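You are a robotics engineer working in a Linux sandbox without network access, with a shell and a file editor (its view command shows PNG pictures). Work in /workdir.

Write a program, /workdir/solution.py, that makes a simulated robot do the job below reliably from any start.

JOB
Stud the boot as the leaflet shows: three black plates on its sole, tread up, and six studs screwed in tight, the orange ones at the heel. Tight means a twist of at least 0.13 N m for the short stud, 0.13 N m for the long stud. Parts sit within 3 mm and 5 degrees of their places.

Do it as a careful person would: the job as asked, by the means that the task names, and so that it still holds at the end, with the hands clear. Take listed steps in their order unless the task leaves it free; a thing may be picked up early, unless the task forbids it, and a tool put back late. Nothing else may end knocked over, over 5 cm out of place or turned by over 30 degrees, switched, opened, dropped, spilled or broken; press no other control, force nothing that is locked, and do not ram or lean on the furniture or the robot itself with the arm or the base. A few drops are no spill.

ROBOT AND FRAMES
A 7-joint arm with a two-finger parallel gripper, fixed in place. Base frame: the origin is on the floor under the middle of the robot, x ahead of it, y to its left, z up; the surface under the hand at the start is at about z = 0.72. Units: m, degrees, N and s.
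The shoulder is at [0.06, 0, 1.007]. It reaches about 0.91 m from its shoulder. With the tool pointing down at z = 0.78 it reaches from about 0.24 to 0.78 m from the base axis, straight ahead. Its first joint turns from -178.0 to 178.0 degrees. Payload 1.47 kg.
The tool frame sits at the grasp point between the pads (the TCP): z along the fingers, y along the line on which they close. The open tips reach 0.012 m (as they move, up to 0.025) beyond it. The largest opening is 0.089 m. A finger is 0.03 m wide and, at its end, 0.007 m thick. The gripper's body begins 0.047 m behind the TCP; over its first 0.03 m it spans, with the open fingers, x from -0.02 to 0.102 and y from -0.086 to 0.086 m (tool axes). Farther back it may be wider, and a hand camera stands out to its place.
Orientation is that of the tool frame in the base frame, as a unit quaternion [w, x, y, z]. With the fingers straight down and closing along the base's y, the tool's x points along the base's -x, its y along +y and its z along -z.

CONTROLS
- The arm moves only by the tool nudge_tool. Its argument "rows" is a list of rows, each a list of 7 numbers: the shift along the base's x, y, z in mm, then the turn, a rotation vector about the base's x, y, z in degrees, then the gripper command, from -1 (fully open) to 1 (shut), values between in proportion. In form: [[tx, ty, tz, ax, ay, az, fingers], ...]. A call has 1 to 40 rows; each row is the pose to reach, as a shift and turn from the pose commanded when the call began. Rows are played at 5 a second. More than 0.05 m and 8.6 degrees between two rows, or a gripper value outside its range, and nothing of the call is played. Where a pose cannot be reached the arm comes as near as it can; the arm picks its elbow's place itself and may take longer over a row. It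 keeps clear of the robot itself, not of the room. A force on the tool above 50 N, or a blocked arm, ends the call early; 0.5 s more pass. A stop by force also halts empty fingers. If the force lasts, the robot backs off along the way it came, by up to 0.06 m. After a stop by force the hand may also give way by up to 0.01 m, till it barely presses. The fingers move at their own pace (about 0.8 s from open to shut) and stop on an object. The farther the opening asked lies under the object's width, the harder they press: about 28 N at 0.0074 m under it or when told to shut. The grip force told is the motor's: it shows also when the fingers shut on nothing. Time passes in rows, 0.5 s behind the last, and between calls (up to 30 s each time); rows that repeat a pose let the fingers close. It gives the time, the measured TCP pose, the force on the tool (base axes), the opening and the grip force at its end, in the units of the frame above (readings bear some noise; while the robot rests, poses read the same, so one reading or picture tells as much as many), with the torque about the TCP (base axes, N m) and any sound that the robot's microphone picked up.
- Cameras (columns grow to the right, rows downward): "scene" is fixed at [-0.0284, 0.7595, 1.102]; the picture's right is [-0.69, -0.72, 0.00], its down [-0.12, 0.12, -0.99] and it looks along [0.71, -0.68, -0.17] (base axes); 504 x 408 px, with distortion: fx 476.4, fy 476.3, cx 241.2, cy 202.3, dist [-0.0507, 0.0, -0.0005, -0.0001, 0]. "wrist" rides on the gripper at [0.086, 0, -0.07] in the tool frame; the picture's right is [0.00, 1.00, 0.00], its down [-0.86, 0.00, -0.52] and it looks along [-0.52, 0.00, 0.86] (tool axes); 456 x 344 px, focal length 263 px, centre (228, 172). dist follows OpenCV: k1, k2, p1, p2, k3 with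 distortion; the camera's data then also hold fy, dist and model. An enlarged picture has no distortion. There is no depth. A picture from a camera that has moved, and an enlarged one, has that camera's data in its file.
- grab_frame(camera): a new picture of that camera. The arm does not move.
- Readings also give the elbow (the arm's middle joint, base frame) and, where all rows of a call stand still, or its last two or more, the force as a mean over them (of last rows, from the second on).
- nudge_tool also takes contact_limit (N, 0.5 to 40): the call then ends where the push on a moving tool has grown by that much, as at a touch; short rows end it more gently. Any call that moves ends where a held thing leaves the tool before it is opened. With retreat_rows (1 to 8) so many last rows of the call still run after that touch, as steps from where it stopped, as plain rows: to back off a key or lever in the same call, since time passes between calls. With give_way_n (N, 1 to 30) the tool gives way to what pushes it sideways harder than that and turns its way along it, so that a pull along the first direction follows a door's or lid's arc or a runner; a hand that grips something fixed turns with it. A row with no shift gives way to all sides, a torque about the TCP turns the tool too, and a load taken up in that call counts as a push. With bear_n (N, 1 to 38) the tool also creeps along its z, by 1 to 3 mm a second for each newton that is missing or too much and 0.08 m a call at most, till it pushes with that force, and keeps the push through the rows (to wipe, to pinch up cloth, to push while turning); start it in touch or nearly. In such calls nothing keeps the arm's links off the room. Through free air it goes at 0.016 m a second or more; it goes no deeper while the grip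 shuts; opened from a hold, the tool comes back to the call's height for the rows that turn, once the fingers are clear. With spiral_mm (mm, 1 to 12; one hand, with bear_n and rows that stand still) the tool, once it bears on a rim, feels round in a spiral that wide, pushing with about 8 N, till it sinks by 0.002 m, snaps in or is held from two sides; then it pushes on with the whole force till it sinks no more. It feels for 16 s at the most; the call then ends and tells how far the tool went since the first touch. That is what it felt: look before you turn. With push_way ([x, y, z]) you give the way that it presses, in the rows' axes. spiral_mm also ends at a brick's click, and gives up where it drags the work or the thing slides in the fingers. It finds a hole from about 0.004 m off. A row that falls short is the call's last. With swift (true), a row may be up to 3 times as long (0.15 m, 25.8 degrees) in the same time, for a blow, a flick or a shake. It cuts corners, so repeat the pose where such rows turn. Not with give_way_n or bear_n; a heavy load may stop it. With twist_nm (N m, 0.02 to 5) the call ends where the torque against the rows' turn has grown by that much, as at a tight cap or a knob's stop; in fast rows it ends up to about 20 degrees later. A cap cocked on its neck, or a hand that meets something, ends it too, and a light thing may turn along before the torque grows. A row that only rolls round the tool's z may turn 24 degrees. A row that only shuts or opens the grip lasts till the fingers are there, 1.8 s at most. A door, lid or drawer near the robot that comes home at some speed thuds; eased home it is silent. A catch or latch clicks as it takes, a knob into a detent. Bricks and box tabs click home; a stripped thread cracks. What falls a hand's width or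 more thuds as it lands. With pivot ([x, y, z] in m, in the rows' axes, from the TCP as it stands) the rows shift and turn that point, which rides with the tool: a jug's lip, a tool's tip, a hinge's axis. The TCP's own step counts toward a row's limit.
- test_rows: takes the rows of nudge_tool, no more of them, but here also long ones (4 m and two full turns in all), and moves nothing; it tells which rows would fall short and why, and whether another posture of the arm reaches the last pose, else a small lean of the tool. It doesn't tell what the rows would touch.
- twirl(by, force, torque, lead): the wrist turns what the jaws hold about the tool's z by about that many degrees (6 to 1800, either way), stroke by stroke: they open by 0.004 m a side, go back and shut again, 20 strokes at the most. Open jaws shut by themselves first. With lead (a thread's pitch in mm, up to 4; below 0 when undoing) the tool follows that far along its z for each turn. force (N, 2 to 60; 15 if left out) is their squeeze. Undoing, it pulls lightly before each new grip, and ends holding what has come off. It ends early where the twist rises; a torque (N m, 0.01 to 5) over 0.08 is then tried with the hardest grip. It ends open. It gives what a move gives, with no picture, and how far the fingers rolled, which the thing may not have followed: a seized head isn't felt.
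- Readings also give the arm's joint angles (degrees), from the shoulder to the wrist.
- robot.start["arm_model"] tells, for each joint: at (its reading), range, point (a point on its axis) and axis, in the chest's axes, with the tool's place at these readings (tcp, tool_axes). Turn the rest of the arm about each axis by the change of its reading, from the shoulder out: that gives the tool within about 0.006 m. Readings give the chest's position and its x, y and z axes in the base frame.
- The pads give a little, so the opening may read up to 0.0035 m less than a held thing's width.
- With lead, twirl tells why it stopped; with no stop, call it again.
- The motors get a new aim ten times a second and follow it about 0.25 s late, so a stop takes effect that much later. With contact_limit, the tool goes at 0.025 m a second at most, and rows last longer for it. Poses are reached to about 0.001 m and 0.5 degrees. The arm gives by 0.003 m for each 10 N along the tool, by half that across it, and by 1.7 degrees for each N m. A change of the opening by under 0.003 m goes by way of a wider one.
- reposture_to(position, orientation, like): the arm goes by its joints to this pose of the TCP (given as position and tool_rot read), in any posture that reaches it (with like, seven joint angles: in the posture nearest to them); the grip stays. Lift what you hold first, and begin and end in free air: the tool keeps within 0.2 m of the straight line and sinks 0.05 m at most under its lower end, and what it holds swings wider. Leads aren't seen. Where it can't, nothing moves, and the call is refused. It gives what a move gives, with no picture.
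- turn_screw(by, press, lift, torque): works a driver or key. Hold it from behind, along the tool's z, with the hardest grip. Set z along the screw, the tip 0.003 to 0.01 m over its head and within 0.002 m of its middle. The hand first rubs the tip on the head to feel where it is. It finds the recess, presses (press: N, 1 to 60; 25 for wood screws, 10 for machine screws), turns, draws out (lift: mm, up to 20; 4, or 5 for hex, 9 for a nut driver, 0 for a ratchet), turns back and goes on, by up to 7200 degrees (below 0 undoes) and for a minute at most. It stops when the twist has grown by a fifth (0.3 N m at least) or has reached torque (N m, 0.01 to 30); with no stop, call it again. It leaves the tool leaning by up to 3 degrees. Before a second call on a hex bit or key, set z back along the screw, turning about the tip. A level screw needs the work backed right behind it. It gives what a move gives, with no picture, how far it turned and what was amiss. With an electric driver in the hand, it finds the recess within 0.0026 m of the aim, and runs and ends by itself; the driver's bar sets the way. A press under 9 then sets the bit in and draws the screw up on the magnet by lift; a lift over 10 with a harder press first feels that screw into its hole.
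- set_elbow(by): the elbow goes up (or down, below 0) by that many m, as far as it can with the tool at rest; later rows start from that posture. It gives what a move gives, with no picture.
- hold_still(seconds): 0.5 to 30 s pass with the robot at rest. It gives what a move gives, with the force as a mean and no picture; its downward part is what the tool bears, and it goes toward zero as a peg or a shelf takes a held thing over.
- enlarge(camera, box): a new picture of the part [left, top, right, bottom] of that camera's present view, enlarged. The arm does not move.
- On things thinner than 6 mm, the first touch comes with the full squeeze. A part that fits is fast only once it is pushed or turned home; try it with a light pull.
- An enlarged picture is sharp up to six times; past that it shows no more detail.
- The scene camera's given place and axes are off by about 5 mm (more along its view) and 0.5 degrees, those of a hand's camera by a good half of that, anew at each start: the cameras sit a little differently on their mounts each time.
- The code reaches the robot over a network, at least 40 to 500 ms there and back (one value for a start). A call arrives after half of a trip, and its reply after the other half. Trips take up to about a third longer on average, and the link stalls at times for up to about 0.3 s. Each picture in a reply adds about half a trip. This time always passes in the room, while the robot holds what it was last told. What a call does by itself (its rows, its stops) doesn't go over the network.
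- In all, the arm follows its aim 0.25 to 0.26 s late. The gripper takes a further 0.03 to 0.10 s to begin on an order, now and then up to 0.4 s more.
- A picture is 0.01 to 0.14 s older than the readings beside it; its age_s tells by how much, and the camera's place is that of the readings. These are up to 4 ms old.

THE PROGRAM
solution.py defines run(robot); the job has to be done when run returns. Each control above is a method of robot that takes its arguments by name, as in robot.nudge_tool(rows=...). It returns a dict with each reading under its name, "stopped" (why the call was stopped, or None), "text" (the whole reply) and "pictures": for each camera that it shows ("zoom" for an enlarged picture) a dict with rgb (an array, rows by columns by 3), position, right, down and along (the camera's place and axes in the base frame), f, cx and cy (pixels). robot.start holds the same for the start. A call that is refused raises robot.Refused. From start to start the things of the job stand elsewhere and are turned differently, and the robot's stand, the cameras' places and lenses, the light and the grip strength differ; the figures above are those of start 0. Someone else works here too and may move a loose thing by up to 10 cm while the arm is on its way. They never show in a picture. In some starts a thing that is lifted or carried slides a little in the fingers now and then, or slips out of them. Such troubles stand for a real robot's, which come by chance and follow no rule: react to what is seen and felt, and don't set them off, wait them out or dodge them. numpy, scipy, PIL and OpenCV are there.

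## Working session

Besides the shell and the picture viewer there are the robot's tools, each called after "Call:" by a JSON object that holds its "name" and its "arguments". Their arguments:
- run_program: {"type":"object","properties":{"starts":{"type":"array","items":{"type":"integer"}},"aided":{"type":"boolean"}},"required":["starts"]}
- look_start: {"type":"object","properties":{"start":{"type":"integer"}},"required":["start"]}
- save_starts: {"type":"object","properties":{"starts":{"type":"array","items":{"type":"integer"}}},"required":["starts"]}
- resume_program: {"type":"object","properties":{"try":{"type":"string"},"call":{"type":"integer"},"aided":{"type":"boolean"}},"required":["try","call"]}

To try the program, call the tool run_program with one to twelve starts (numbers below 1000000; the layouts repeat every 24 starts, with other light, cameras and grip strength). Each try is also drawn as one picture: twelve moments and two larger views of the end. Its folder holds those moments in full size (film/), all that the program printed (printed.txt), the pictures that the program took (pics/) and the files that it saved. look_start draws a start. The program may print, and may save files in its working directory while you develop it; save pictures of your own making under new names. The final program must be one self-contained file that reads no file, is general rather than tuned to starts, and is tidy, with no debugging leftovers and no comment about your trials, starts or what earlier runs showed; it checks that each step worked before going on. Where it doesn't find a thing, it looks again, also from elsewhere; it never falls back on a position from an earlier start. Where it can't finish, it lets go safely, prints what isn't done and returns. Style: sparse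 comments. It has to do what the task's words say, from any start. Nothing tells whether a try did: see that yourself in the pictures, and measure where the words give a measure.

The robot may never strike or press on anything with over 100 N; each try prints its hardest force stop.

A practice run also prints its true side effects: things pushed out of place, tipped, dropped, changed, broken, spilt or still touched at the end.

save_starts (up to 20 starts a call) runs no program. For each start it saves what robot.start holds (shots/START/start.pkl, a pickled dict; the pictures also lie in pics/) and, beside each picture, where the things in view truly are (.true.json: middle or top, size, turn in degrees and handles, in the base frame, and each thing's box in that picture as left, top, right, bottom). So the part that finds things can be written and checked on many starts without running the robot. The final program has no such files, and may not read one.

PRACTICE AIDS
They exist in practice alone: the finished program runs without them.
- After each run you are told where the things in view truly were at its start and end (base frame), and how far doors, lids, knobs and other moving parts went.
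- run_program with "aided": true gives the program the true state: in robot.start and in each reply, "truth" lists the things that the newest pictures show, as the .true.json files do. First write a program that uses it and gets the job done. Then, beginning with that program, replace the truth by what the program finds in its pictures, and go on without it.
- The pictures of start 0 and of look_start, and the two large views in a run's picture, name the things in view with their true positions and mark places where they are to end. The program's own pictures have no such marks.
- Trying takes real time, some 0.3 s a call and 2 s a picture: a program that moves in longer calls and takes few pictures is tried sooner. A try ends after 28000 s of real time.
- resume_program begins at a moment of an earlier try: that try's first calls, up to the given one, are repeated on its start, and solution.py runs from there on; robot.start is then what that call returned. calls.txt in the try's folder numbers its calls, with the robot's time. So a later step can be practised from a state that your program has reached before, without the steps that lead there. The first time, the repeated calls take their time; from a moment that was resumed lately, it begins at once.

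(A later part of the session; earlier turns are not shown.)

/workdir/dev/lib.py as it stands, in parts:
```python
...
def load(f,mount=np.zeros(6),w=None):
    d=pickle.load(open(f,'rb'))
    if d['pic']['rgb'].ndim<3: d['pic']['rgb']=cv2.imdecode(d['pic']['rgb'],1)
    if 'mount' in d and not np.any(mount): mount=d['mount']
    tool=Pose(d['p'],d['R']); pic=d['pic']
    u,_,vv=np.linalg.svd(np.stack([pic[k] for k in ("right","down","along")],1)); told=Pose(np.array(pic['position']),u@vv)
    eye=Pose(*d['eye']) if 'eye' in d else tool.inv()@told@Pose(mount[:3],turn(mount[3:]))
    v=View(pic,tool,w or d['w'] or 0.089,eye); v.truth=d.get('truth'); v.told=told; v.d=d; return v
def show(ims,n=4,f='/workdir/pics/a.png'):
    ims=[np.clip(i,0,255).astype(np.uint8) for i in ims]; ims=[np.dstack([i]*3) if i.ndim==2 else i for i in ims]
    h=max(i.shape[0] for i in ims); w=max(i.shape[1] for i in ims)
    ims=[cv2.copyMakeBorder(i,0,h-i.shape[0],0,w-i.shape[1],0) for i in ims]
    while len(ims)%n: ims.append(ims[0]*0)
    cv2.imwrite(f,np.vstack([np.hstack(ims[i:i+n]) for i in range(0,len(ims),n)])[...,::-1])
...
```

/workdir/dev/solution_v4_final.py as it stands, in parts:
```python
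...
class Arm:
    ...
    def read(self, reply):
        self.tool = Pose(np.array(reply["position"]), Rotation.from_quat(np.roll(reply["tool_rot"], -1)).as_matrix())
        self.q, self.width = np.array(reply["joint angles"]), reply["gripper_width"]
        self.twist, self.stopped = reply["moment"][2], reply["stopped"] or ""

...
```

```bash
cd /workdir; cat dev/log.sh; bash dev/log.sh runs/021_start35 | awk '/DROP long stud 0.8/{p=1} p' | grep -v "None$" | head -120 | cut -c1-190
```

```text
#!/bin/bash
sed -e "s/stopped: stopped in row \([0-9]*\): the force on the tool changed by as much as was asked; the commanded pose now lies on the row's line, as far along as the tool got/TOUCH row \1/" -e "s/{'by.*'position'/ pos/" -e "s/'ft_force.*'fingers rolled'/rolled/" -e 's/array(//g' -e 's/  */ /g' $(ls $1/log.txt 2>/dev/null || echo $1/printed.txt) | cut -c1-170
[ 471 #68] DROP long stud 0.8 from [ -51. -249. 87.] to [([-56, -240, 36], 0, -92.0)]
[ 471 #68] Trouble: the long stud slipped out
[ 471 #68] grasp long stud t0 [ 61.5 -180.4 24.8] cost 8.7 w17 play 4.5 slant -15 lean 15 z 0.8 [-23. 61. -0. 49. 16. 72. 77.]
[ 480 #69] inspect [ 61.5 -180.4 24.8] ('long stud', 0, [ 61.3, -179.8, 24.8]), 44)
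[ 480 #69] grasp long stud t0 [ 61.3 -179.8 24.8] cost 8.6 w17 play 4.5 slant -15 lean 15 z 0.8 [-23. 61. -0. 50. 16. 72. 78.]
[ 488 #69] settle [-0.2 0.2 -0.2] 0.2
[ 490 #69] at grasp [ 0.7 0.1 -0.1] width 0.0168
[ 494 #70] in hand [ 0.2 -0. 0. ] [-0.2 -0.1 0.3] [50.56 0.73] 0.0168
[ 494 #70] carry stand_in_hole [ -52.2 -202. 51.8] 15 [-27. 41. -0. 84. 12. 66. 42.]
[ 499 #71] in hand [-0.2 -0.1 0. ] [ 0.1 -0.3 -0. ] [51.95 0.74] 0.0168
[ 499 #71] carry stand_in_hole [ -52.3 -202.1 51.7] 15 [-27. 40. -0. 84. 12. 66. 42.]
[ 507 #71] settle [0.1 0.8 0. ] 0.15
[ 509 #71] lowered [-0.9 0.4 -0.4] of 5.8
[ 513 #72] inspect [ -50.9 -209.8 30.5] ('long stud', 0, [ -50.3, -210.4, 30.8]), 13)
[ 513 #72] grasp long stud t0 [ -50.3 -210.4 30.8] cost 1.5 w17 play 4.5 slant 0 lean 0 z 1.0 [-25. 34. -0. 95. 0. 51. -8.]
[ 520 #73] inspect [ -50.3 -210.4 30.8] ('long stud', 0, [ -50.4, -210.5, 30.8]), 14)
[ 520 #73] grasp long stud t0 [ -50.4 -210.5 30.8] cost 0.9 w17 play 4.5 slant 0 lean 0 z 1.0 [-25. 34. -0. 95. 0. 51. -10.]
[ 526 #73] stopped: stopped in row 4: TOUCHe [-1.4, 0.3, 4.2]
[ 526 #73] settle [ 1.8 -3.1 10.3] 0.7
[ 526 #73] Trouble: the hand met something on its way in
[ 534 #75] inspect [ -80.9 -214.4 19. ] ('short stud', 90, [ -86.8, -213.3, 19.5]), -176)
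[ 534 #76] inspect [ -50.9 -216.4 19. ] ('long stud', 0, [ -49.6, -209.4, 30.8]), 16)
[ 534 #77] inspect [ -24.9 -172.4 19. ] ('short stud', 0, [ -26.4, -172.4, 22. ]), 55)
[ 534 #78] inspect [ -18.9 -310.4 19. ] ('short stud', 0, [ -19.4, -311.6, 22. ]), 2)
[ 534 #79] inspect [ 43.1 -348.4 19. ] ('short stud', 0, [ 47.6, -356.6, 11. ]), -2)
[ 576 #89] inspect [ -71.4 -193. 19. ] ('short stud', 88, [ -87.1, -213.6, 19.8]), 172)
[ 576 #95] grasp long stud t0 [ -49.6 -209.4 30.8] cost 1.6 w17 play 4.5 slant 0 lean 0 z 1.0 [ -25. 34. -0. 95. 0. 51. -131.]
[ 624 #96] inspect [ -49.6 -209.4 30.8] ('long stud', 0, [ -49.9, -209. , 30.8]), 16)
[ 624 #96] grasp long stud t0 [ -49.9 -209. 30.8] cost 1.0 w17 play 4.5 slant 0 lean 0 z 1.0 [ -25. 34. -0. 95. 0. 50. -131.]
[ 630 #96] stopped: stopped in row 3: TOUCHe [0.4, -0.3, 2.8]
[ 630 #96] settle [ 0.5 0. 14.3] 0.4
[ 630 #96] Trouble: the hand met something on its way in
[ 639 #98] inspect [ -50.3 -216.3 19. ] ('long stud', 0, [ -49.8, -209.6, 30.8]), 16)
[ 639 #99] inspect [ -78.3 -216.3 19. ] ('short stud', 90, [ -87.4, -213.4, 19.5]), -175)
[ 639 #100] inspect [ -26.3 -172.3 19. ] ('short stud', 0, [ -27.1, -172.5, 22. ]), 55)
[ 639 #101] inspect [ 41.7 -346.3 19. ] ('short stud', 0, [ 47.1, -356.6, 11. ]), -2)
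[ 639 #102] inspect [ -18.3 -312.3 19. ] ('short stud', 0, [ -20. , -311.7, 22. ]), 2)
[ 682 #118] grasp long stud t0 [ -49.8 -209.6 30.8] cost 3.8 w17 play 4.5 slant 0 lean 0 z 1.0 [-25. 34. -0. 95. 0. 51. 169.]
[ 734 #119] inspect [ -49.8 -209.6 30.8] ('long stud', 0, [ -49.5, -209.2, 30.8]), 17)
[ 734 #119] grasp long stud t0 [ -49.5 -209.2 30.8] cost 2.6 w17 play 4.5 slant 0 lean 0 z 1.0 [-25. 34. -0. 95. 0. 51. 168.]
[ 739 #119] Trouble: the hand met something on its way in
[ 749 #121] inspect [ -50.2 -217.4 19. ] ('long stud', 0, [ -49.5, -209.2, 30.8]), 16)
[ 749 #122] inspect [ -78.2 -215.4 19. ] ('short stud', 90, [ -87.1, -213. , 19.5]), -178)
[ 749 #123] inspect [ -26.2 -171.4 19. ] ('short stud', 0, [ -26.7, -172.1, 22. ]), 55)
[ 749 #124] inspect [ 43.8 -347.4 19. ] ('short stud', 0, [ 47.4, -356.2, 11. ]), -2)
[ 749 #125] inspect [ -18.2 -311.4 19. ] ('short stud', 0, [ -19.6, -311.3, 22. ]), 3)
[ 795 #134] inspect [ -52. -232.3 19. ] ('long stud', 72, [ -56.6, -231.4, 33.8]), 91)
[ 795 #134] grasp long stud t0 [ -49.5 -209.2 30.8] cost 8.2 w20 play 4.5 slant -5 lean 5 z 2.0 [-24. 34. -0. 95. 6. 53. 76.]
[ 808 #135] inspect [ -49.5 -209.2 30.8] ('long stud', 0, [ -49.3, -209.5, 30.8]), 16)
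[ 808 #135] grasp long stud t0 [ -49.3 -209.5 30.8] cost 7.4 w20 play 4.5 slant -5 lean 5 z 2.0 [-25. 35. -0. 94. 7. 53. 74.]
[ 821 #135] settle [ 0.2 0.2 -0.6] 0.49
[ 824 #135] at grasp [ 0.6 0.2 -1.1] width 0.0197
[ 827 #136] in hand [0.3 0. 0. ] [-0.9 -0.2 1.2] [65.04 0.73] 0.0197
[ 827 #136] carry stand_in_hole [ -38.7 -272.3 50. ] 5 [-29. 38. -0. 90. 3. 47. 149.]
[ 834 #137] in hand [-0.1 -0.1 -0. ] [-0.1 0.1 0.3] [67.4 0.74] 0.0197
[ 834 #137] carry stand_in_hole [ -38.8 -272.2 50. ] 5 [-29. 38. -0. 90. 3. 47. 149.]
[ 842 #137] settle [-0.3 -0.2 -0.3] 0.28
[ 844 #137] lowered [ 0.5 0.1 -0.2] of 5.8
[ 848 #138] inspect [ -49.3 -272.2 30.5] ('long stud', 0, [ -49.7, -272. , 30.8]), 55)
[ 848 #138] grasp long stud t0 [ -49.7 -272. 30.8] cost 1.6 w17 play 4.5 slant -0 lean 0 z 1.0 [-29. 39. -0. 87. 0. 54. 66.]
[ 856 #139] inspect [ -49.7 -272. 30.8] ('long stud', 0, [ -49.4, -272. , 30.8]), -3)
[ 856 #139] grasp long stud t0 [ -49.4 -272. 30.8] cost 0.9 w17 play 4.5 slant 0 lean 0 z 1.0 [-29. 39. 0. 87. -0. 54. 64.]
[ 863 #139] settle [0.2 0. 0.3] 0.35
[ 866 #139] at grasp [0.8 0. 0.1] width 0.0167
[ 869 #140] in hand [ 0. 0. -0.] [-1.1 -0.3 1.1] [44.16 0.69] 0.0167
[ 869 #140] carry screw [-21.9 102.2 217. ] 0 [ 7. 21. -0. 90. 0. 69. 1.]
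[ 879 #141] in hand [ 0.1 -0. -0. ] [-0.2 -0.2 0.2] [45.18 0.7 ] 0.0167
[ 879 #141] carry screw [-21.9 102.2 217. ] 0 [ 7. 21. -0. 90. 0. 69. 1.]
[ 879 #142] ring [-0.13 -0.03 0. ]
[ 888 #142] settle [-0.5 -0. -0.1] 0.41
[ 889 #142] stopped: stopped in row 3: TOUCHe [1.5, -0.9, -2.3]
[ 889 #142] touch [-0.2 -0. -0.1] [('long stud', 36.0, [-0.6, 0.5, 13.5])), ('boot stud work board', -90.0)]
[ 919 #142] twirl 500 [500.0, 4, [0.6334, 0.0727, 0.9369], [-0.02, -0.02, 0.0], 0.0259]
[ 919 #142] RESULT 0 True 11 495
[ 926 #142] grasp long stud t72 [ -56.6 -231.4 33.8] cost 9.5 w20 play 4.5 slant 90 lean 19 z -3.5 [ -31. 42. -0. 80. 17. 69. -118.]
[ 935 #143] inspect [ -56.6 -231.4 33.8] ('long stud', 89, [ -56.5, -230.8, 31.7]), 108)
[ 935 #143] grasp long stud t89 [ -56.5 -230.8 31.7] cost 12.6 w20 play 4.5 slant 100 lean 11 z -4.3 [ -31. 38. -1. 89. 13. 58. -112.]
[ 944 #144] inspect [ -56.5 -230.8 31.7] ('long stud', 90, [ -56.5, -231. , 31.6]), 173)
[ 944 #144] grasp long stud t90 [ -56.5 -231. 31.6] cost 11.6 w20 play 4.5 slant 105 lean 15 z -4.7 [ -31. 37. -0. 88. 17. 60. -113.]
[ 953 #144] settle [ 0.2 0.1 -0.1] 0.16
[ 956 #144] at grasp [ 0.4 0.2 -0.4] width 0.0198
[ 959 #145] in hand [ 0.5 -0.4 0.1] [-0.7 0.4 0.5] [50.81 0.64] 0.0198
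[ 959 #145] carry lay_down [-208.5 -321.1 30.8] 2 [-42. 23. -0. 118. 1. 37. -13.]
[ 971 #145] DROP long stud 0.03 from [ -64. -237. 104.] to [([-43, -243, 30], 90, -20.0)]
[ 971 #145] Trouble: the long stud slipped out
[ 978 #147] inspect [ -78.6 -215.6 19. ] ('short stud', 90, [ -86.6, -213.3, 19.5]), -177)
[ 978 #148] inspect [ -38.6 -237.6 19. ] ('long stud', 88, [ -42.4, -243. , 32. ]), 127)
[ 978 #149] inspect [ -24.6 -173.6 19. ] ('short stud', 0, [ -26.2, -172.4, 22. ]), -3)
[ 978 #150] inspect [ -18.6 -309.6 19. ] ('short stud', 0, [ -19.1, -311.5, 22. ]), 2)
[ 978 #151] inspect [ 43.4 -347.6 19. ] ('short stud', 0, [ 48. , -356.5, 11. ]), -2)
[ 978 #151] grasp long stud t88 [ -42.4 -243. 32. ] cost 12.7 w20 play 4.5 slant 100 lean 13 z -4.3 [ -30. 41. -0. 81. 13. 64. -106.]
[ 996 #152] inspect [ -42.4 -243. 32. ] ('long stud', 92, [ -42.6, -242.8, 31.6]), -135)
[ 996 #152] grasp long stud t92 [ -42.6 -242.8 31.6] cost 12.5 w20 play 4.5 slant 100 lean 8 z -4.3 [ -30. 39. -0. 85. 9. 58. -105.]
[ 1006 #152] settle [0.2 0.1 0.5] 0.13
[ 1008 #152] at grasp [-0.5 -0.1 0.3] width 0.0196
[ 1011 #153] in hand None None None 0.0182
[ 1011 #153] carry lay_down [-220.6 -233.9 32. ] 3 [-35. 16. 0. 128. -0. 39. -5.]
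[ 1014 #153] stopped: the held thing left the tool; the commanded pose is now the measured o [-0.1, 0.3, 0.1]
[ 1014 #153] posture off [-35. 16. 0. 128. -0. 39. -5.] [ -28.8 39.2 -1.7 85.4 10.3 58.2 -105.4]
[ 1014 #153] Trouble: the long stud slipped out
[ 1019 #155] inspect [ -21.4 -308.4 19. ] ('long stud', 103, [ -22.6, -308.7, 19.5]), -138)
[ 1019 #156] inspect [ -79.4 -214.4 19. ] ('short stud', 90, [ -86.9, -212.9, 19.5]), -176)
[ 1019 #157] inspect [ -25.4 -172.4 19. ] ('short stud', 0, [ -26.5, -172. , 22. ]), 55)
[ 1019 #158] inspect [ 44.6 -348.4 19. ] ('short stud', 0, [ 47.6, -356.1, 11. ]), -2)
[ 1061 #176] grasp long stud t103 [ -22.6 -308.7 19.5] cost 15.0 w20 play 2.0 slant 105 lean 2 z -4.7 [-32. 47. -0. 75. 2. 58. -75.]
[ 1106 #177] inspect [ -22.6 -308.7 19.5] ('long stud', 103, [ -22.6, -308.6, 19.5]), -139)
[ 1106 #177] grasp long stud t103 [ -22.6 -308.6 19.5] cost 14.5 w20 play 2.0 slant 105 lean 2 z -7.7 [-32. 47. -0. 75. 2. 58. -74.]
[ 1112 #177] stopped: stopped in row 3: TOUCHe [-1.2, 0.1, 2.3]
[ 1112 #177] settle [ 0.8 -2.2 11.4] 0.35
[ 1112 #177] Trouble: the hand met something on its way in
[ 1119 #179] inspect [ -20.2 -309.7 19. ] ('long stud', 103, [ -22.8, -308.8, 19.5]), -139)
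[ 1119 #180] inspect [ -78.2 -215.7 19. ] ('short stud', 90, [ -86.9, -213.2, 19.5]), -175)
[ 1119 #181] inspect [ -26.2 -173.7 19. ] ('short stud', 0, [ -26.5, -172.2, 22. ]), 54)
[ 1119 #182] inspect [ 41.8 -347.7 19. ] ('short stud', 0, [ 47.5, -356.5, 11. ]), -2)
[ 1165 #199] grasp long stud t103 [ -22.8 -308.8 19.5] cost 15.2 w20 play 2.0 slant -105 lean 2 z -5.7 [-32. 47. -0. 75. 2. 58. 105.]
[ 1207 #200] inspect [ -22.8 -308.8 19.5] ('long stud', 103, [ -23. , -308.8, 19.5]), -138)
[ 1207 #200] grasp long stud t103 [ -23. -308.8 19.5] cost 14.2 w20 play 2.0 slant -105 lean 2 z -5.7 [-32. 47. -0. 75. 2. 58. 105.]
[ 1212 #200] stopped: stopped in row 3: TOUCHe [-0.2, 1.9, 0.8]
[ 1212 #200] settle [ 0.2 -0. 10.2] 0.51
[ 1212 #200] Trouble: the hand met something on its way in
```

```bash
cd /workdir; bash dev/log.sh runs/021_start24 | awk '/DROP toe/{p=1} p' | grep -v "None$" | head -32 | cut -c1-190; echo ======; bash dev/log.sh runs/021_start27 | awk '/DROP heel/{p=1} p' | grep -v "None$" | head -22 | cut -c1-190; echo ======; bash dev/log.sh runs/021_start27 | awk '/DROP toe/{p=1} p' | grep -v "None$" | head -14 | cut -c1-190
```

```text
[ 366 #64] DROP toe plate 0.01 from [-91. 236. 93.] to [([-95, 235, 23], 23, 0.0)]
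[ 366 #64] Trouble: the toe plate slipped out
[ 374 #66] inspect [-95.7 242.5 25. ] ('toe plate', 24, [-95.1, 234.4, 22.6]), 90)
[ 374 #66] grasp toe plate t24 [-95.1 234.4 22.6] cost 14.4 w39 play 4.5 slant -5 lean 10 z 1.3 [ 23. 21. 1. 119. -14. 35. -55.]
[ 388 #67] inspect [-95.1 234.4 22.6] ('toe plate', 24, [-95.3, 234.7, 22.5]), 90)
[ 388 #67] grasp toe plate t24 [-95.3 234.7 22.5] cost 14.1 w39 play 4.5 slant -5 lean 10 z 1.3 [ 23. 21. 1. 119. -15. 34. -53.]
[ 398 #67] settle [0.3 0.1 0. ] 0.1
[ 401 #67] at grasp [ 3.8 1.7 11. ] width 0.0247
[ 403 #67] Trouble: the fingers did not close on the toe plate
[ 410 #69] inspect [-91.9 243.7 25. ] ('toe plate', 28, [-92. , 236.2, 23.7]), 90)
[ 410 #69] grasp toe plate t28 [-92. 236.2 23.7] cost 14.6 w39 play 4.5 slant -10 lean 16 z 1.3 [ 24. 21. 2. 118. -26. 36. -43.]
[ 424 #70] inspect [-92. 236.2 23.7] ('toe plate', 28, [-92. , 236. , 23.3]), 90)
[ 424 #70] grasp toe plate t28 [-92. 236. 23.3] cost 14.4 w39 play 4.5 slant -5 lean 13 z 0.3 [ 23. 20. 2. 121. -20. 31. -49.]
[ 435 #70] settle [-0.2 0.2 -0.4] 0.22
[ 438 #70] at grasp [2.7 1.6 9.8] width 0.0263
[ 440 #70] Trouble: the fingers did not close on the toe plate
[ 447 #72] inspect [-88.3 243. 25. ] ('toe plate', 35, [-88.6, 238.5, 25.8]), 90)
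[ 447 #72] grasp toe plate t35 [-88.6 238.5 25.8] cost 15.1 w38 play 4.5 slant -5 lean 11 z -2.3 [ 23. 22. 1. 118. -15. 34. -53.]
[ 461 #73] inspect [-88.6 238.5 25.8] ('toe plate', 36, [-89.1, 239. , 25.6]), 90)
[ 461 #73] grasp toe plate t36 [-89.1 239. 25.6] cost 14.7 w38 play 4.5 slant -5 lean 12 z -2.3 [ 23. 22. 2. 118. -17. 34. -52.]
[ 471 #73] settle [ 0.3 -0.2 -0.4] 0.11
[ 474 #73] at grasp [1.2 1.6 9.6] width 0.0241
[ 477 #73] Trouble: the fingers did not close on the toe plate
[ 613 #104] inspect [ 25. -25. 190.] ('toe plate', 0, [ 5. , -18.3, 181. ]), 0)
[ 733 #129] Trouble: no toe plate was found
[ 893 #158] inspect [ 25. -25. 190.] ('toe plate', 0, [ 5.1, -18.2, 181. ]), 0)
[ 993 #181] Trouble: no toe plate was found
[ 993 #181] RESULT toe plate False 18 654
[ 1027 #183] inspect [ 62.3 -164.6 19. ] ('long stud', 103, [ 62.6, -165.3, 19.5]), -85)
[ 1027 #184] inspect [-129.7 -310.6 19. ] ('long stud', 0, [-132.5, -312.3, 24.8]), 34)
[ 1027 #185] inspect [ 60.3 -302.6 19. ] ('short stud', 90, [ 62.9, -308.5, 19.5]), 6)
[ 1027 #186] inspect [ 14.3 -208.6 19. ] ('short stud', 0, [ 12.5, -210.2, 28. ]), 48)
======
[ 82 #17] DROP heel plate 0.54 from [ 19. 197. 258.] to [([23, 200, 22], 14, -36.0)]
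[ 82 #17] Trouble: the heel plate slipped out
[ 138 #31] inspect [ 22.6 200.4 25. ] ('heel plate', 14, [ 23.9, 200.4, 20.6]), 54)
[ 138 #32] inspect [-73.4 246.4 25. ] ('toe plate', 0, [-75.3, 240.4, 25. ]), 88)
[ 138 #33] inspect [ 82.6 234.4 25. ] ('ball plate', 0, [ 84.9, 238.6, 25. ]), 90)
[ 138 #33] grasp heel plate t14 [ 23.9 200.4 20.6] cost 4.6 w67 play 4.5 slant 45 lean 31 z 3.3 [ 46. 59. 1. 57. -36. 63. 99.]
[ 155 #34] inspect [ 23.9 200.4 20.6] ('heel plate', 17, [ 24.3, 199.9, 22.7]), 53)
[ 155 #34] grasp heel plate t17 [ 24.3 199.9 22.7] cost 4.9 w67 play 4.5 slant 55 lean 38 z 3.8 [ 48. 53. 1. 70. -46. 60. 112.]
[ 167 #35] inspect [ 24.3 199.9 22.7] ('heel plate', 15, [ 23.5, 200. , 21.7]), 54)
[ 167 #35] grasp heel plate t15 [ 23.5 200. 21.7] cost 4.2 w67 play 4.5 slant 40 lean 25 z 5.6 [ 45. 62. 1. 52. -28. 67. 92.]
[ 178 #36] inspect [ 23.5 200. 21.7] ('heel plate', 19, [ 24.2, 199.9, 23.7]), 53)
[ 178 #36] grasp heel plate t19 [ 24.2 199.9 23.7] cost 4.8 w67 play 4.5 slant 55 lean 36 z 3.8 [ 47. 52. 1. 72. -45. 58. 111.]
[ 189 #37] inspect [ 24.2 199.9 23.7] ('heel plate', 12, [ 23.5, 200.3, 21.1]), 54)
[ 189 #37] grasp heel plate t12 [ 23.5 200.3 21.1] cost 4.1 w67 play 4.5 slant 35 lean 24 z 5.8 [ 45. 64. 0. 48. -26. 69. 90.]
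[ 201 #38] inspect [ 23.5 200.3 21.1] ('heel plate', 8, [ 23.9, 200.1, 21.4]), 53)
[ 201 #38] grasp heel plate t8 [ 23.9 200.1 21.4] cost 4.7 w67 play 4.5 slant 40 lean 35 z 5.6 [ 47. 51. 1. 75. -45. 54. 113.]
[ 213 #39] inspect [ 23.9 200.1 21.4] ('heel plate', 12, [ 23.5, 200.2, 21. ]), 54)
[ 213 #39] Trouble: the heel plate could not be lined up
[ 213 #39] grasp heel plate t12 [ 23.5 200.2 21. ] cost 4.1 w67 play 4.5 slant 35 lean 23 z 5.8 [ 45. 62. 1. 50. -26. 68. 91.]
[ 223 #40] inspect [ 23.5 200.2 21. ] ('heel plate', 20, [ 24.4, 199.9, 23.8]), 53)
[ 223 #40] grasp heel plate t20 [ 24.4 199.9 23.8] cost 4.7 w67 play 4.5 slant 55 lean 35 z 3.8 [ 47. 52. 1. 72. -44. 57. 111.]
[ 236 #41] inspect [ 24.4 199.9 23.8] ('heel plate', 13, [ 23.6, 200.3, 21.6]), 54)
======
[ 462 #63] DROP toe plate 0.18 from [-61. 254. 188.] to [([-54, 257, 23], 21, 1.0)]
[ 462 #63] Trouble: the toe plate slipped out
[ 469 #66] inspect [-25. -25. 190.] ('toe plate', 0, [ -4.1, -17.8, 181. ]), 0)
[ 469 #72] inspect [ 25. -25. 190.] ('toe plate', 0, [ 5.6, -17.8, 181. ]), 0)
[ 496 #77] inspect [-53.8 261.5 25. ] ('toe plate', 21, [-53.5, 256.1, 21.8]), 90)
[ 496 #78] inspect [ 22.2 199.5 25. ] ('heel plate', 14, [ 23.6, 199.6, 20.8]), 54)
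[ 496 #78] grasp toe plate t21 [-53.5 256.1 21.8] cost 14.2 w39 play 4.5 slant 5 lean 12 z 1.8 [ 40. 64. -0. 43. 11. 79. -52.]
[ 515 #79] inspect [-53.5 256.1 21.8] ('toe plate', 17, [-54.6, 255.8, 20.6]), 91)
[ 515 #79] grasp toe plate t17 [-54.6 255.8 20.6] cost 13.9 w39 play 4.5 slant 0 lean 7 z 2.8 [ 42. 63. -0. 45. 5. 78. -49.]
[ 524 #79] settle [ 0. -0.2 0. ] 0.18
[ 526 #79] at grasp [ 2.4 1.5 10. ] width 0.0245
[ 529 #79] Trouble: the fingers did not close on the toe plate
[ 537 #81] inspect [-50.2 264.1 25. ] ('toe plate', 18, [-49.9, 259.4, 21.4]), 90)
[ 537 #82] inspect [ 21.8 200.1 25. ] ('heel plate', 15, [ 23.4, 200.6, 20.9]), 54)
```

```bash
cd /workdir; for r in runs/01[4589]_start*; do bash dev/log.sh $r | grep -A1 -E "\] grasp" | grep -E "inspect.*None$" | sed "s|^|${r##*/} |"; done | head -30; echo; grep -il "moved" runs/*/printed.txt | head; grep -h Trouble runs/01[4589]_start*/printed.txt runs/020*/printed.txt | sed 's/.*Trouble/Trouble/' | sort | uniq -c
```

```text
014_start28 [ 632 #60] inspect [-214. -324.8 8.5] None
014_start28 [ 681 #73] inspect [-213.3 -325.3 8.5] None
018_start57 [ 897 #61] inspect [ 75.7 -305. 22. ] None
018_start59 [ 1169 #75] inspect [ 47.6 -355.7 11. ] None

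runs/012_start18/printed.txt
      6 Trouble: no heel plate can be gripped
     15 Trouble: no heel plate was found
      2 Trouble: no long stud can be gripped
      6 Trouble: no long stud was found
      3 Trouble: the ball plate keeps sliding in the fingers
      3 Trouble: the fingers did not close on the short stud
      3 Trouble: the hand met something on its way in
      1 Trouble: the heel plate slipped out
      1 Trouble: the long stud did not screw in
      2 Trouble: the long stud slipped out
      3 Trouble: there is no clear way
```

```bash
cd /workdir; bash dev/log.sh runs/021_start47 | awk '/DROP short stud 0.04/{p=1} p' | grep -v "None$" | head -60 | cut -c1-190; echo =====; bash dev/log.sh runs/021_start30 | awk '/DROP toe/{p=1} p' | grep -v "None$" | head -24 | cut -c1-190;
```

```text
[ 1110 #138] DROP short stud 0.04 from [-168. -231. 82.] to [([-157, -277, 8], 90, -145.0)]
[ 1110 #138] Trouble: the short stud slipped out
[ 1110 #138] grasp short stud t90 [ -9. -173.3 19.5] cost 13.4 w20 play 4.5 slant -115 lean 25 z -6.4 [-32. 48. -0. 73. 19. 77. 42.]
[ 1118 #139] inspect [ -9. -173.3 19.5] ('short stud', 90, [ -9.5, -172.6, 19.5]), -118)
[ 1118 #139] grasp short stud t90 [ -9.5 -172.6 19.5] cost 12.2 w20 play 4.5 slant -115 lean 25 z -5.4 [-32. 48. -0. 72. 19. 78. 41.]
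[ 1127 #139] settle [-0.1 0.6 0.4] 0.34
[ 1131 #139] at grasp [ 0.2 -0.7 1. ] width 0.0194
[ 1134 #140] in hand [ 0.3 -0.1 -0. ] [ 0.3 0.2 -0.4] [54.12 0.73] 0.0194
[ 1134 #140] carry lay_down [-212.6 -241.3 32.8] 25 [-50. 16. -2. 131. 44. 38. 62.]
[ 1140 #141] in hand [ 0.1 -0. 0. ] [-0. -0. 0.] [62.49 0.8 ] 0.0194
[ 1140 #141] carry lay_down [-212.5 -241.3 32.8] 25 [-50. 16. -2. 131. 44. 38. 62.]
[ 1152 #142] inspect [-210.2 -239.4 8.8] ('short stud', 90, [-209.7, -239. , 8.5]), 16)
[ 1152 #142] grasp short stud t90 [-209.7 -239. 8.5] cost 9.0 w20 play 4.5 slant 85 lean 5 z -4.1 [-41. 16. 1. 127. -8. 39. -65.]
[ 1160 #143] inspect [-209.7 -239. 8.5] ('short stud', 90, [-209.4, -238.7, 8.5]), -27)
[ 1160 #143] grasp short stud t90 [-209.4 -238.7 8.5] cost 8.7 w20 play 4.5 slant 85 lean 5 z -4.1 [-41. 16. 1. 127. -8. 39. -65.]
[ 1170 #143] settle [ 0.6 -0.1 0.1] 0.37
[ 1173 #143] at grasp [ 0.1 -0.5 1.2] width 0.0196
[ 1176 #144] in hand [ 0.5 -0.1 0. ] [-0. 0.3 0.1] [68.82 0.76] 0.0196
[ 1176 #144] carry stand_in_hole [ -63.9 -217.8 45.9] 74 [ -54. 40. -0. 111. 87. 73. -150.]
[ 1184 #145] in hand [-0. 0. -0.] [ 0.2 -0.3 -0.2] [69.57 0.76] 0.0196
[ 1184 #145] carry stand_in_hole [ -63.9 -217.8 45.9] 74 [ -54. 40. -0. 111. 87. 73. -150.]
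[ 1189 #145] settle [0.3 0.2 0.1] 0.26
[ 1191 #145] lowered [-0.4 -0.4 0.1] of 4.5
[ 1196 #146] inspect [ -49.1 -209.3 29.6] ('short stud', 0, [ -49.4, -209.5, 28. ]), 29)
[ 1196 #146] grasp short stud t0 [ -49.4 -209.5 28. ] cost 1.6 w17 play 4.5 slant 0 lean 0 z 1.0 [ -32. 31. -0. 101. 0. 48. -151.]
[ 1205 #147] inspect [ -49.4 -209.5 28. ] ('short stud', 0, [ -49.8, -209.9, 28. ]), 30)
[ 1205 #147] grasp short stud t0 [ -49.8 -209.9 28. ] cost 0.9 w17 play 4.5 slant 0 lean 0 z 1.0 [ -32. 31. -0. 101. 0. 48. -152.]
[ 1212 #147] settle [-0.1 0.1 -0.1] 0.23
[ 1216 #147] at grasp [ 0.1 0.2 -0.2] width 0.017
[ 1219 #148] in hand [ 0.5 -0.1 0. ] [-0.1 -0. 0. ] [50.19 0.74] 0.017
[ 1219 #148] carry screw [ 23.5 -18.1 216.8] 0 [-10. 21. 0. 90. 0. 69. -1.]
[ 1228 #149] in hand [ 0. -0. 0.] [ 0.1 0.1 -0.1] [44.35 0.69] 0.017
[ 1228 #149] carry screw [ 23.4 -18.1 216.8] 0 [-10. 21. 0. 90. 0. 69. -1.]
[ 1228 #150] ring [ 0.34 -0.29 0. ]
[ 1235 #150] settle [-0.4 -0.1 0.2] 0.23
[ 1237 #150] stopped: stopped in row 6: TOUCHe [0.0, -0.6, 0.2]
[ 1237 #150] touch [ 0.3 -0.5 -0.1] [('short stud', -99.0, [-0.1, 0.1, 11. ])), ('boot stud work board', -90.0)]
[ 1267 #150] twirl 500 [500.0, 4, [0.629, -0.0984, 0.9355], [-0.01, 0.01, -0.03], 0.026]
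[ 1267 #150] RESULT 3 True 5 194
[ 1281 #152] inspect [-153.7 -277.9 19. ] ('short stud', 90, [-156.2, -277.4, 8.5]), 37)
[ 1361 #175] Trouble: no short stud can be gripped
[ 1429 #177] inspect [-153. -278.1 19. ] ('short stud', 90, [-155.7, -277.2, 8.5]), 40)
[ 1498 #200] Trouble: no short stud can be gripped
[ 1564 #202] inspect [-152.3 -275.3 19. ] ('short stud', 90, [-155.9, -276.7, 8.5]), 41)
[ 1624 #225] Trouble: no short stud can be gripped
[ 1684 #227] inspect [-153.1 -276.8 19. ] ('short stud', 90, [-155.8, -276.6, 8.5]), 61)
[ 1758 #250] Trouble: no short stud can be gripped
[ 1758 #250] RESULT 4 False 16 490
[ 1825 #252] inspect [-153.9 -276.2 19. ] ('short stud', 90, [-156.5, -276.7, 8.5]), 62)
[ 1887 #275] Trouble: no short stud can be gripped
[ 1959 #277] inspect [-153.4 -276.7 19. ] ('short stud', 90, [-156. , -277.2, 8.5]), 52)
[ 2027 #300] Trouble: no short stud can be gripped
[ 2103 #302] inspect [-153.1 -277.3 19. ] ('short stud', 90, [-155.6, -277. , 8.5]), 55)
[ 2186 #325] Trouble: no short stud can be gripped
[ 2252 #327] inspect [-153.9 -277.4 19. ] ('short stud', 90, [-156.2, -277.2, 8.5]), 72)
[ 2319 #350] Trouble: no short stud can be gripped
[ 2319 #350] RESULT 5 False 16 561
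[ 2377 #350] Done: heel plate.
[ 2377 #350] Not done: ball plate.
[ 2377 #350] Done: toe plate.
=====
[ 381 #66] DROP toe plate 0.17 from [-97. 229. 175.] to [([-126, 235, 16], 0, -11.0)]
[ 381 #66] Trouble: the toe plate slipped out
[ 389 #69] inspect [-25. -25. 190.] ('toe plate', 0, [ -4.7, -18.1, 181. ]), 0)
[ 389 #75] inspect [ 25. -25. 190.] ('toe plate', 0, [ 5.8, -18.1, 181. ]), 0)
[ 418 #80] inspect [-124.7 236. 25. ] ('toe plate', 0, [-125.3, 235. , 15. ]), 80)
[ 418 #80] grasp toe plate t0 [-125.3 235. 15. ] cost 2.6 w38 play 4.5 slant -5 lean 5 z 2.5 [ 31. 16. -1. 127. 7. 34. 125.]
[ 426 #81] inspect [-125.3 235. 15. ] ('toe plate', 0, [-125.5, 235.3, 15. ]), 80)
[ 426 #81] grasp toe plate t0 [-125.5 235.3 15. ] cost 2.3 w38 play 4.5 slant -5 lean 5 z 2.5 [ 31. 16. -1. 127. 7. 34. 125.]
[ 434 #81] settle [-0.2 0.4 -0.1] 0.02
[ 436 #81] at grasp [-0.9 -0.6 -0.4] width 0.0383
[ 439 #82] in hand [-0. -0.2 0.5] [ 0.2 -0.1 -0.1] [185.77 0.9 ] 0.0383
[ 439 #82] carry seat [ -0.8 -68.6 203.4] 5 [-5. 19. 0. 92. -1. 74. -5.]
[ 446 #83] in hand [0.6 0.1 4.6] [-1.2 -0.4 0.2] [173.36 0.82] 0.0383
[ 446 #83] carry seat [ -1.1 -69.1 208. ] 5 [-5. 18. -0. 92. 1. 74. -6.]
[ 454 #83] settle [ 0.8 0.3 -0.4] 0.2
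[ 456 #83] stopped: stopped in row 7: TOUCHe [-0.1, 0.1, -0.1]
[ 456 #83] lowered [ 1. -0.2 8.1] of 7.9
[ 465 #83] sound/odd: ['the tool went since the first touch: [-0.0008, -0.0091, 0.0088]']
[ 465 #83] felt [-0.9 -8.8 9. ]
[ 465 #83] Trouble: the toe plate slipped out
[ 467 #83] stopped: stopped in row 4: the held thing left the tool; the commanded pose is [-0.2, -0.5, -0.4]
[ 472 #85] inspect [-25. -75. 190.] ('toe plate', 19, [ -3.1, -59.8, 187. ]), 3)
[ 472 #85] Trouble: no toe plate can be gripped
[ 598 #107] inspect [-25. -75. 190.] ('toe plate', 19, [ -2.8, -59.8, 186.9]), 3)
```

```bash
cd /workdir; for s in 24 33 37 39 42 47 29; do echo == $s; bash dev/log.sh runs/021_start$s | grep -E "DROP.*plate|inspect.*plate'" | head -16 | cut -c1-120; done
```

```text
== 24
[ 46 #13] inspect [-74.9 248. 25. ] ('toe plate', 0, [-74.9, 239.8, 25. ]), 88)
[ 46 #14] inspect [ 83.1 244. 25. ] ('ball plate', 0, [ 85.1, 237.5, 25. ]), 90)
[ 46 #15] inspect [ 7.1 246. 25. ] ('heel plate', 0, [ 4.5, 245. , 27. ]), 93)
[ 57 #16] inspect [ 4.5 245. 27. ] ('heel plate', 0, [ 4.6, 245.1, 25. ]), 93)
[ 82 #17] DROP heel plate 0.79 from [ 23. 172. 266.] to [([16, 189, 20], 171, 36.0)]
[ 139 #31] inspect [-74.6 250.3 25. ] ('toe plate', 0, [-75.1, 240. , 25. ]), 88)
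[ 139 #32] inspect [ 83.4 240.3 25. ] ('ball plate', 0, [ 85.1, 238.1, 25. ]), 90)
[ 139 #33] inspect [ 21.4 182.3 25. ] ('heel plate', 9, [ 16.1, 189. , 20.6]), 127)
[ 159 #34] inspect [ 16.1 189. 20.6] ('heel plate', 9, [ 16.3, 188.4, 20.1]), 127)
[ 193 #37] inspect [-209.8 240.1 6.9] ('heel plate', 0, [-212.6, 238.5, 4.1]), 30)
[ 198 #38] inspect [-212.6 238.5 4.1] ('heel plate', 0, [-211.6, 239. , 4. ]), 30)
[ 237 #42] inspect [ 85.1 238.1 25. ] ('ball plate', 0, [ 84.7, 238. , 25. ]), 90)
[ 260 #43] DROP ball plate 0.36 from [110. 242. 282.] to [([105, 237, 24], 19, 11.0)]
[ 294 #57] inspect [104.6 234.6 25. ] ('ball plate', 19, [104.9, 236.6, 22.7]), 100)
[ 294 #58] inspect [-75.4 248.6 25. ] ('toe plate', 0, [-75. , 239.9, 25. ]), 88)
[ 311 #59] inspect [104.9 236.6 22.7] ('ball plate', 19, [104.5, 236.9, 22.5]), 100)
== 33
[ 54 #13] inspect [ 6.4 242.7 25. ] ('heel plate', 0, [ 4.6, 244.4, 27. ]), 93)
[ 54 #14] inspect [ 84.4 236.7 25. ] ('ball plate', 0, [ 85.2, 237.7, 25. ]), 90)
[ 54 #15] inspect [-73.6 244.7 25. ] ('toe plate', 0, [-75.1, 239.9, 25. ]), 88)
[ 66 #16] inspect [ 4.6 244.4 27. ] ('heel plate', 0, [ 4. , 244.6, 25. ]), 93)
[ 92 #17] DROP heel plate 0.21 from [ 14. 226. 161.] to [([18, 230, 26], 21, -12.0)]
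[ 153 #31] inspect [-74.4 252.6 25. ] ('toe plate', 0, [-75.3, 240.3, 25. ]), 88)
[ 153 #32] inspect [ 19.6 228.6 25. ] ('heel plate', 20, [ 18.4, 230.1, 24.2]), 80)
[ 153 #33] inspect [ 83.6 236.6 25. ] ('ball plate', 0, [ 85.1, 238.4, 25. ]), 90)
[ 174 #34] inspect [ 18.4 230.1 24.2] ('heel plate', 20, [ 17.7, 230. , 24.5]), 80)
[ 210 #37] inspect [-210.6 240.4 6.9] ('heel plate', 0, [-210.6, 239.9, 4. ]), 15)
[ 217 #38] inspect [-210.6 239.9 4. ] ('heel plate', 0, [-211.3, 240. , 4. ]), 15)
[ 255 #42] inspect [ 85.1 238.4 25. ] ('ball plate', 1, [ 84.5, 238.5, 25. ]), 90)
[ 277 #43] DROP ball plate 0.49 from [102. 249. 326.] to [([132, 241, 16], 180, 177.0)]
[ 314 #57] inspect [124.9 238.6 25. ] ('ball plate', 0, [132.2, 239.9, 15. ]), 87)
[ 314 #58] inspect [-73.1 246.6 25. ] ('toe plate', 0, [-75.5, 239.3, 25. ]), 88)
[ 320 #60] inspect [124.8 241.2 25. ] ('ball plate', 0, [132.2, 241.1, 15. ]), 87)
== 37
[ 59 #13] inspect [-74.2 244.7 25. ] ('toe plate', 0, [-75.3, 240. , 25. ]), 88)
[ 59 #14] inspect [ 83.8 238.7 25. ] ('ball plate', 0, [ 84.6, 238.1, 25. ]), 90)
[ 59 #15] inspect [ 5.8 242.7 25. ] ('heel plate', 0, [ 4.6, 244.7, 25. ]), 93)
[ 72 #16] inspect [ 4.6 244.7 25. ] ('heel plate', 0, [ 4.2, 244.4, 25. ]), 93)
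[ 101 #17] DROP heel plate 0.75 from [ 26. 185. 265.] to [([28, 183, 17], 0, -41.0)]
[ 162 #31] inspect [ 84.3 229.9 25. ] ('ball plate', 0, [ 84.8, 237.8, 25. ]), 90)
[ 162 #32] inspect [ 26.3 179.9 25. ] ('heel plate', 0, [ 29.1, 183. , 15. ]), 49)
[ 162 #33] inspect [-73.7 243.9 25. ] ('toe plate', 0, [-75.2, 239.8, 25. ]), 88)
[ 174 #34] inspect [ 29.1 183. 15. ] ('heel plate', 0, [ 28.2, 183.2, 15. ]), 49)
[ 218 #38] inspect [ 84.8 237.8 25. ] ('ball plate', 0, [ 84.3, 237.7, 25. ]), 90)
[ 241 #39] DROP ball plate 0.02 from [ 86. 232. 99.] to [([104, 231, 24], 23, 0.0)]
[ 250 #42] inspect [-75.5 242.2 25. ] ('toe plate', 0, [-75.2, 239.6, 25. ]), 88)
[ 295 #56] inspect [106.3 229.7 25. ] ('ball plate', 22, [105.1, 230.4, 22.2]), 90)
[ 312 #57] inspect [105.1 230.4 22.2] ('ball plate', 23, [104.2, 230.5, 22.2]), 90)
[ 346 #60] inspect [-210.2 239.9 8.1] ('ball plate', 0, [-212.3, 238.2, 4. ]), 135)
[ 354 #61] inspect [-212.3 238.2 4. ] ('ball plate', 0, [-211.1, 239.2, 4. ]), 135)
== 39
[ 61 #13] inspect [ 83.1 239. 25. ] ('ball plate', 0, [ 85. , 238.5, 25. ]), 90)
[ 61 #14] inspect [-74.9 251. 25. ] ('toe plate', 0, [-75. , 240.4, 25. ]), 88)
[ 61 #15] inspect [ 7.1 245. 25. ] ('heel plate', 0, [ 4.6, 245.1, 27. ]), 93)
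[ 74 #16] inspect [ 4.6 245.1 27. ] ('heel plate', 0, [ 5.2, 244.5, 25. ]), 93)
[ 104 #17] DROP heel plate 0.9 from [ 11. 132. 249.] to [([37, 192, 16], 180, 37.0)]
[ 167 #31] inspect [-74. 252.9 25. ] ('toe plate', 0, [-75.6, 240.1, 25. ]), 88)
[ 167 #32] inspect [ 84. 238.9 25. ] ('ball plate', 0, [ 84.3, 238.1, 25. ]), 90)
[ 167 #33] inspect [ 38. 186.9 25. ] ('heel plate', 0, [ 36.8, 191.6, 15. ]), 127)
[ 180 #34] inspect [ 36.8 191.6 15. ] ('heel plate', 1, [ 38. , 190.6, 15. ]), 127)
[ 192 #36] inspect [-74.4 250.3 25. ] ('toe plate', 0, [-75.5, 240. , 25. ]), 88)
[ 192 #37] inspect [ 83.6 236.3 25. ] ('ball plate', 0, [ 84.2, 237.8, 25. ]), 90)
[ 192 #38] inspect [ 39.6 186.3 25. ] ('heel plate', 0, [ 36.6, 191.5, 15. ]), 127)
[ 205 #39] inspect [ 36.6 191.5 15. ] ('heel plate', 1, [ 38.1, 190.4, 15. ]), 127)
[ 216 #41] inspect [ 84.1 237.9 25. ] ('ball plate', 0, [ 85.1, 238.2, 25. ]), 90)
[ 216 #42] inspect [-73.9 251.9 25. ] ('toe plate', 0, [-74.9, 240.1, 25. ]), 88)
[ 216 #43] inspect [ 40.1 185.9 25. ] ('heel plate', 0, [ 37.4, 191.7, 15. ]), 127)
== 42
[ 63 #13] inspect [ 84.6 237.5 25. ] ('ball plate', 0, [ 85.1, 237.7, 25. ]), 90)
[ 63 #14] inspect [-73.4 247.5 25. ] ('toe plate', 0, [-74.9, 239.5, 25. ]), 88)
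[ 63 #15] inspect [ 6.6 243.5 25. ] ('heel plate', 1, [ 4.8, 244.3, 27. ]), 93)
[ 77 #16] inspect [ 4.8 244.3 27. ] ('heel plate', 0, [ 5.5, 244.2, 25. ]), 93)
[ 104 #17] DROP heel plate 0.16 from [ 13. 230. 146.] to [([14, 234, 26], 0, -9.0)]
[ 168 #31] inspect [ 86.4 233. 25. ] ('ball plate', 0, [ 86.4, 237.4, 25. ]), 90)
[ 168 #32] inspect [-73.6 245. 25. ] ('toe plate', 0, [-73.8, 239.3, 25. ]), 88)
[ 168 #33] inspect [ 16.4 229. 25. ] ('heel plate', 0, [ 14.3, 233.1, 25. ]), 81)
[ 181 #34] inspect [ 14.3 233.1 25. ] ('heel plate', 0, [ 13.3, 233.6, 25. ]), 81)
[ 223 #38] inspect [ 86.4 237.4 25. ] ('ball plate', 0, [ 85.3, 237.8, 25. ]), 90)
[ 249 #39] DROP ball plate 0.33 from [105. 269. 275.] to [([111, 276, 30], 90, -172.0)]
[ 291 #54] inspect [-74.1 246.9 25. ] ('toe plate', 0, [-74.6, 240.1, 25. ]), 88)
[ 506 #86] inspect [-73.1 248.3 25. ] ('toe plate', 0, [-75., 240., 25.]), 88)
[ 775 #132] inspect [-73.9 247.2 25. ] ('toe plate', 0, [-74.5, 240.1, 25. ]), 88)
[ 1020 #176] inspect [-74.5 240.1 25. ] ('toe plate', 0, [-74.9, 239.9, 25. ]), 88)
[ 1046 #177] DROP toe plate 0.7 from [ -1. 94. 272.] to [([124, 104, 16], 180, -88.0)]
== 47
[ 57 #13] inspect [-74.5 244.8 25. ] ('toe plate', 0, [-74.5, 239.5, 25. ]), 88)
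[ 57 #14] inspect [ 85.5 240.8 25. ] ('ball plate', 0, [ 85.7, 237.5, 25. ]), 90)
[ 57 #15] inspect [ 5.5 244.8 25. ] ('heel plate', 0, [ 5.1, 244.1, 27. ]), 93)
[ 70 #16] inspect [ 5.1 244.1 27. ] ('heel plate', 0, [ 5.2, 244.8, 25. ]), 93)
[ 99 #17] DROP heel plate 0.09 from [ 13. 247. 121.] to [([13, 247, 26], 0, 3.0)]
[ 109 #19] inspect [-73.4 245.8 25. ] ('toe plate', 0, [-74.4, 240. , 25. ]), 88)
[ 109 #20] inspect [ 84.6 237.8 25. ] ('ball plate', 0, [ 85.7, 237.9, 25. ]), 90)
[ 109 #21] inspect [ 14.6 247.8 25. ] ('heel plate', 0, [ 13.4, 247.2, 27. ]), 93)
[ 122 #22] inspect [ 13.4 247.2 27. ] ('heel plate', 0, [ 13.1, 247. , 25. ]), 93)
[ 164 #26] inspect [ 85.7 237.9 25. ] ('ball plate', 0, [ 85. , 237.9, 25. ]), 90)
[ 196 #27] DROP ball plate 0.77 from [ 62. 73. 264.] to [([100, 79, 22], 169, -60.0)]
[ 241 #41] inspect [109.7 82.4 25. ] ('ball plate', 15, [99.4, 73.8, 36.4]), 32)
[ 294 #49] inspect [-74.4 245.6 25. ] ('toe plate', 0, [-74.3, 240.4, 25. ]), 88)
[ 382 #63] inspect [110.5 82.3 25. ] ('ball plate', 18, [101.8, 80.8, 21.3]), 27)
[ 394 #65] inspect [-73.2 245.8 25. ] ('toe plate', 0, [-74. , 240.1, 25. ]), 88)
[ 480 #79] inspect [109.1 82.5 25. ] ('ball plate', 0, [100.3, 78.3, 25. ]), 28)
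== 29
[ 63 #13] inspect [-75. 248.7 25. ] ('toe plate', 0, [-75. , 239.6, 25. ]), 88)
[ 63 #14] inspect [ 83. 242.7 25. ] ('ball plate', 0, [ 84.9, 237.6, 25. ]), 90)
[ 63 #15] inspect [ 7. 244.7 25. ] ('heel plate', 0, [ 4.9, 244.2, 25. ]), 93)
[ 77 #16] inspect [ 4.9 244.2 25. ] ('heel plate', 0, [ 4.4, 244.1, 25. ]), 93)
[ 104 #17] DROP heel plate 0.19 from [ 22. 250. 158.] to [([22, 252, 35], 90, -178.0)]
[ 170 #31] inspect [-74.9 246.4 25. ] ('toe plate', 0, [-75.1, 240.3, 25. ]), 88)
[ 170 #32] inspect [ 83.1 240.4 25. ] ('ball plate', 0, [ 84.8, 238.5, 25. ]), 90)
[ 359 #60] inspect [-74.6 247.5 25. ] ('toe plate', 0, [-75. , 239.9, 25. ]), 88)
[ 359 #61] inspect [ 83.4 237.5 25. ] ('ball plate', 0, [ 85. , 238.1, 25. ]), 90)
[ 577 #99] inspect [-74.8 246.1 25. ] ('toe plate', 0, [-75. , 239.8, 25. ]), 88)
[ 577 #100] inspect [ 83.2 236.1 25. ] ('ball plate', 0, [ 84.9, 238. , 25. ]), 90)
[ 813 #137] inspect [ 84.9 238. 25. ] ('ball plate', 0, [ 84.1, 237.6, 25. ]), 90)
[ 840 #138] DROP ball plate 0.0 from [ 83. 242. 97.] to [([84, 239, 27], 0, 0.0)]
[ 849 #140] inspect [-74.3 249. 25. ] ('toe plate', 0, [-75. , 239.9, 25. ]), 88)
[ 849 #141] inspect [ 81.7 239. 25. ] ('ball plate', 0, [ 83.9, 239.1, 25. ]), 90)
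[ 877 #143] inspect [ 83.9 239.1 25. ] ('ball plate', 0, [ 83.2, 238.5, 25. ]), 90)
```

```bash
cd /workdir; cat > /tmp/a.py <<'E'
exec(open('/workdir/dev/lib.py').read())
L=[(24,33),(24,34),(24,38),(24,41),(33,60),(39,33),(39,34),(47,79),(24,15),(24,16),(39,15),(39,16)]
show([load(f'/workdir/runs/021_start{s}/v{n:03d}.pkl').rgb**0.75*4 for s,n in L],4)
E
python3 /tmp/a.py
```

```text
(no output)
```

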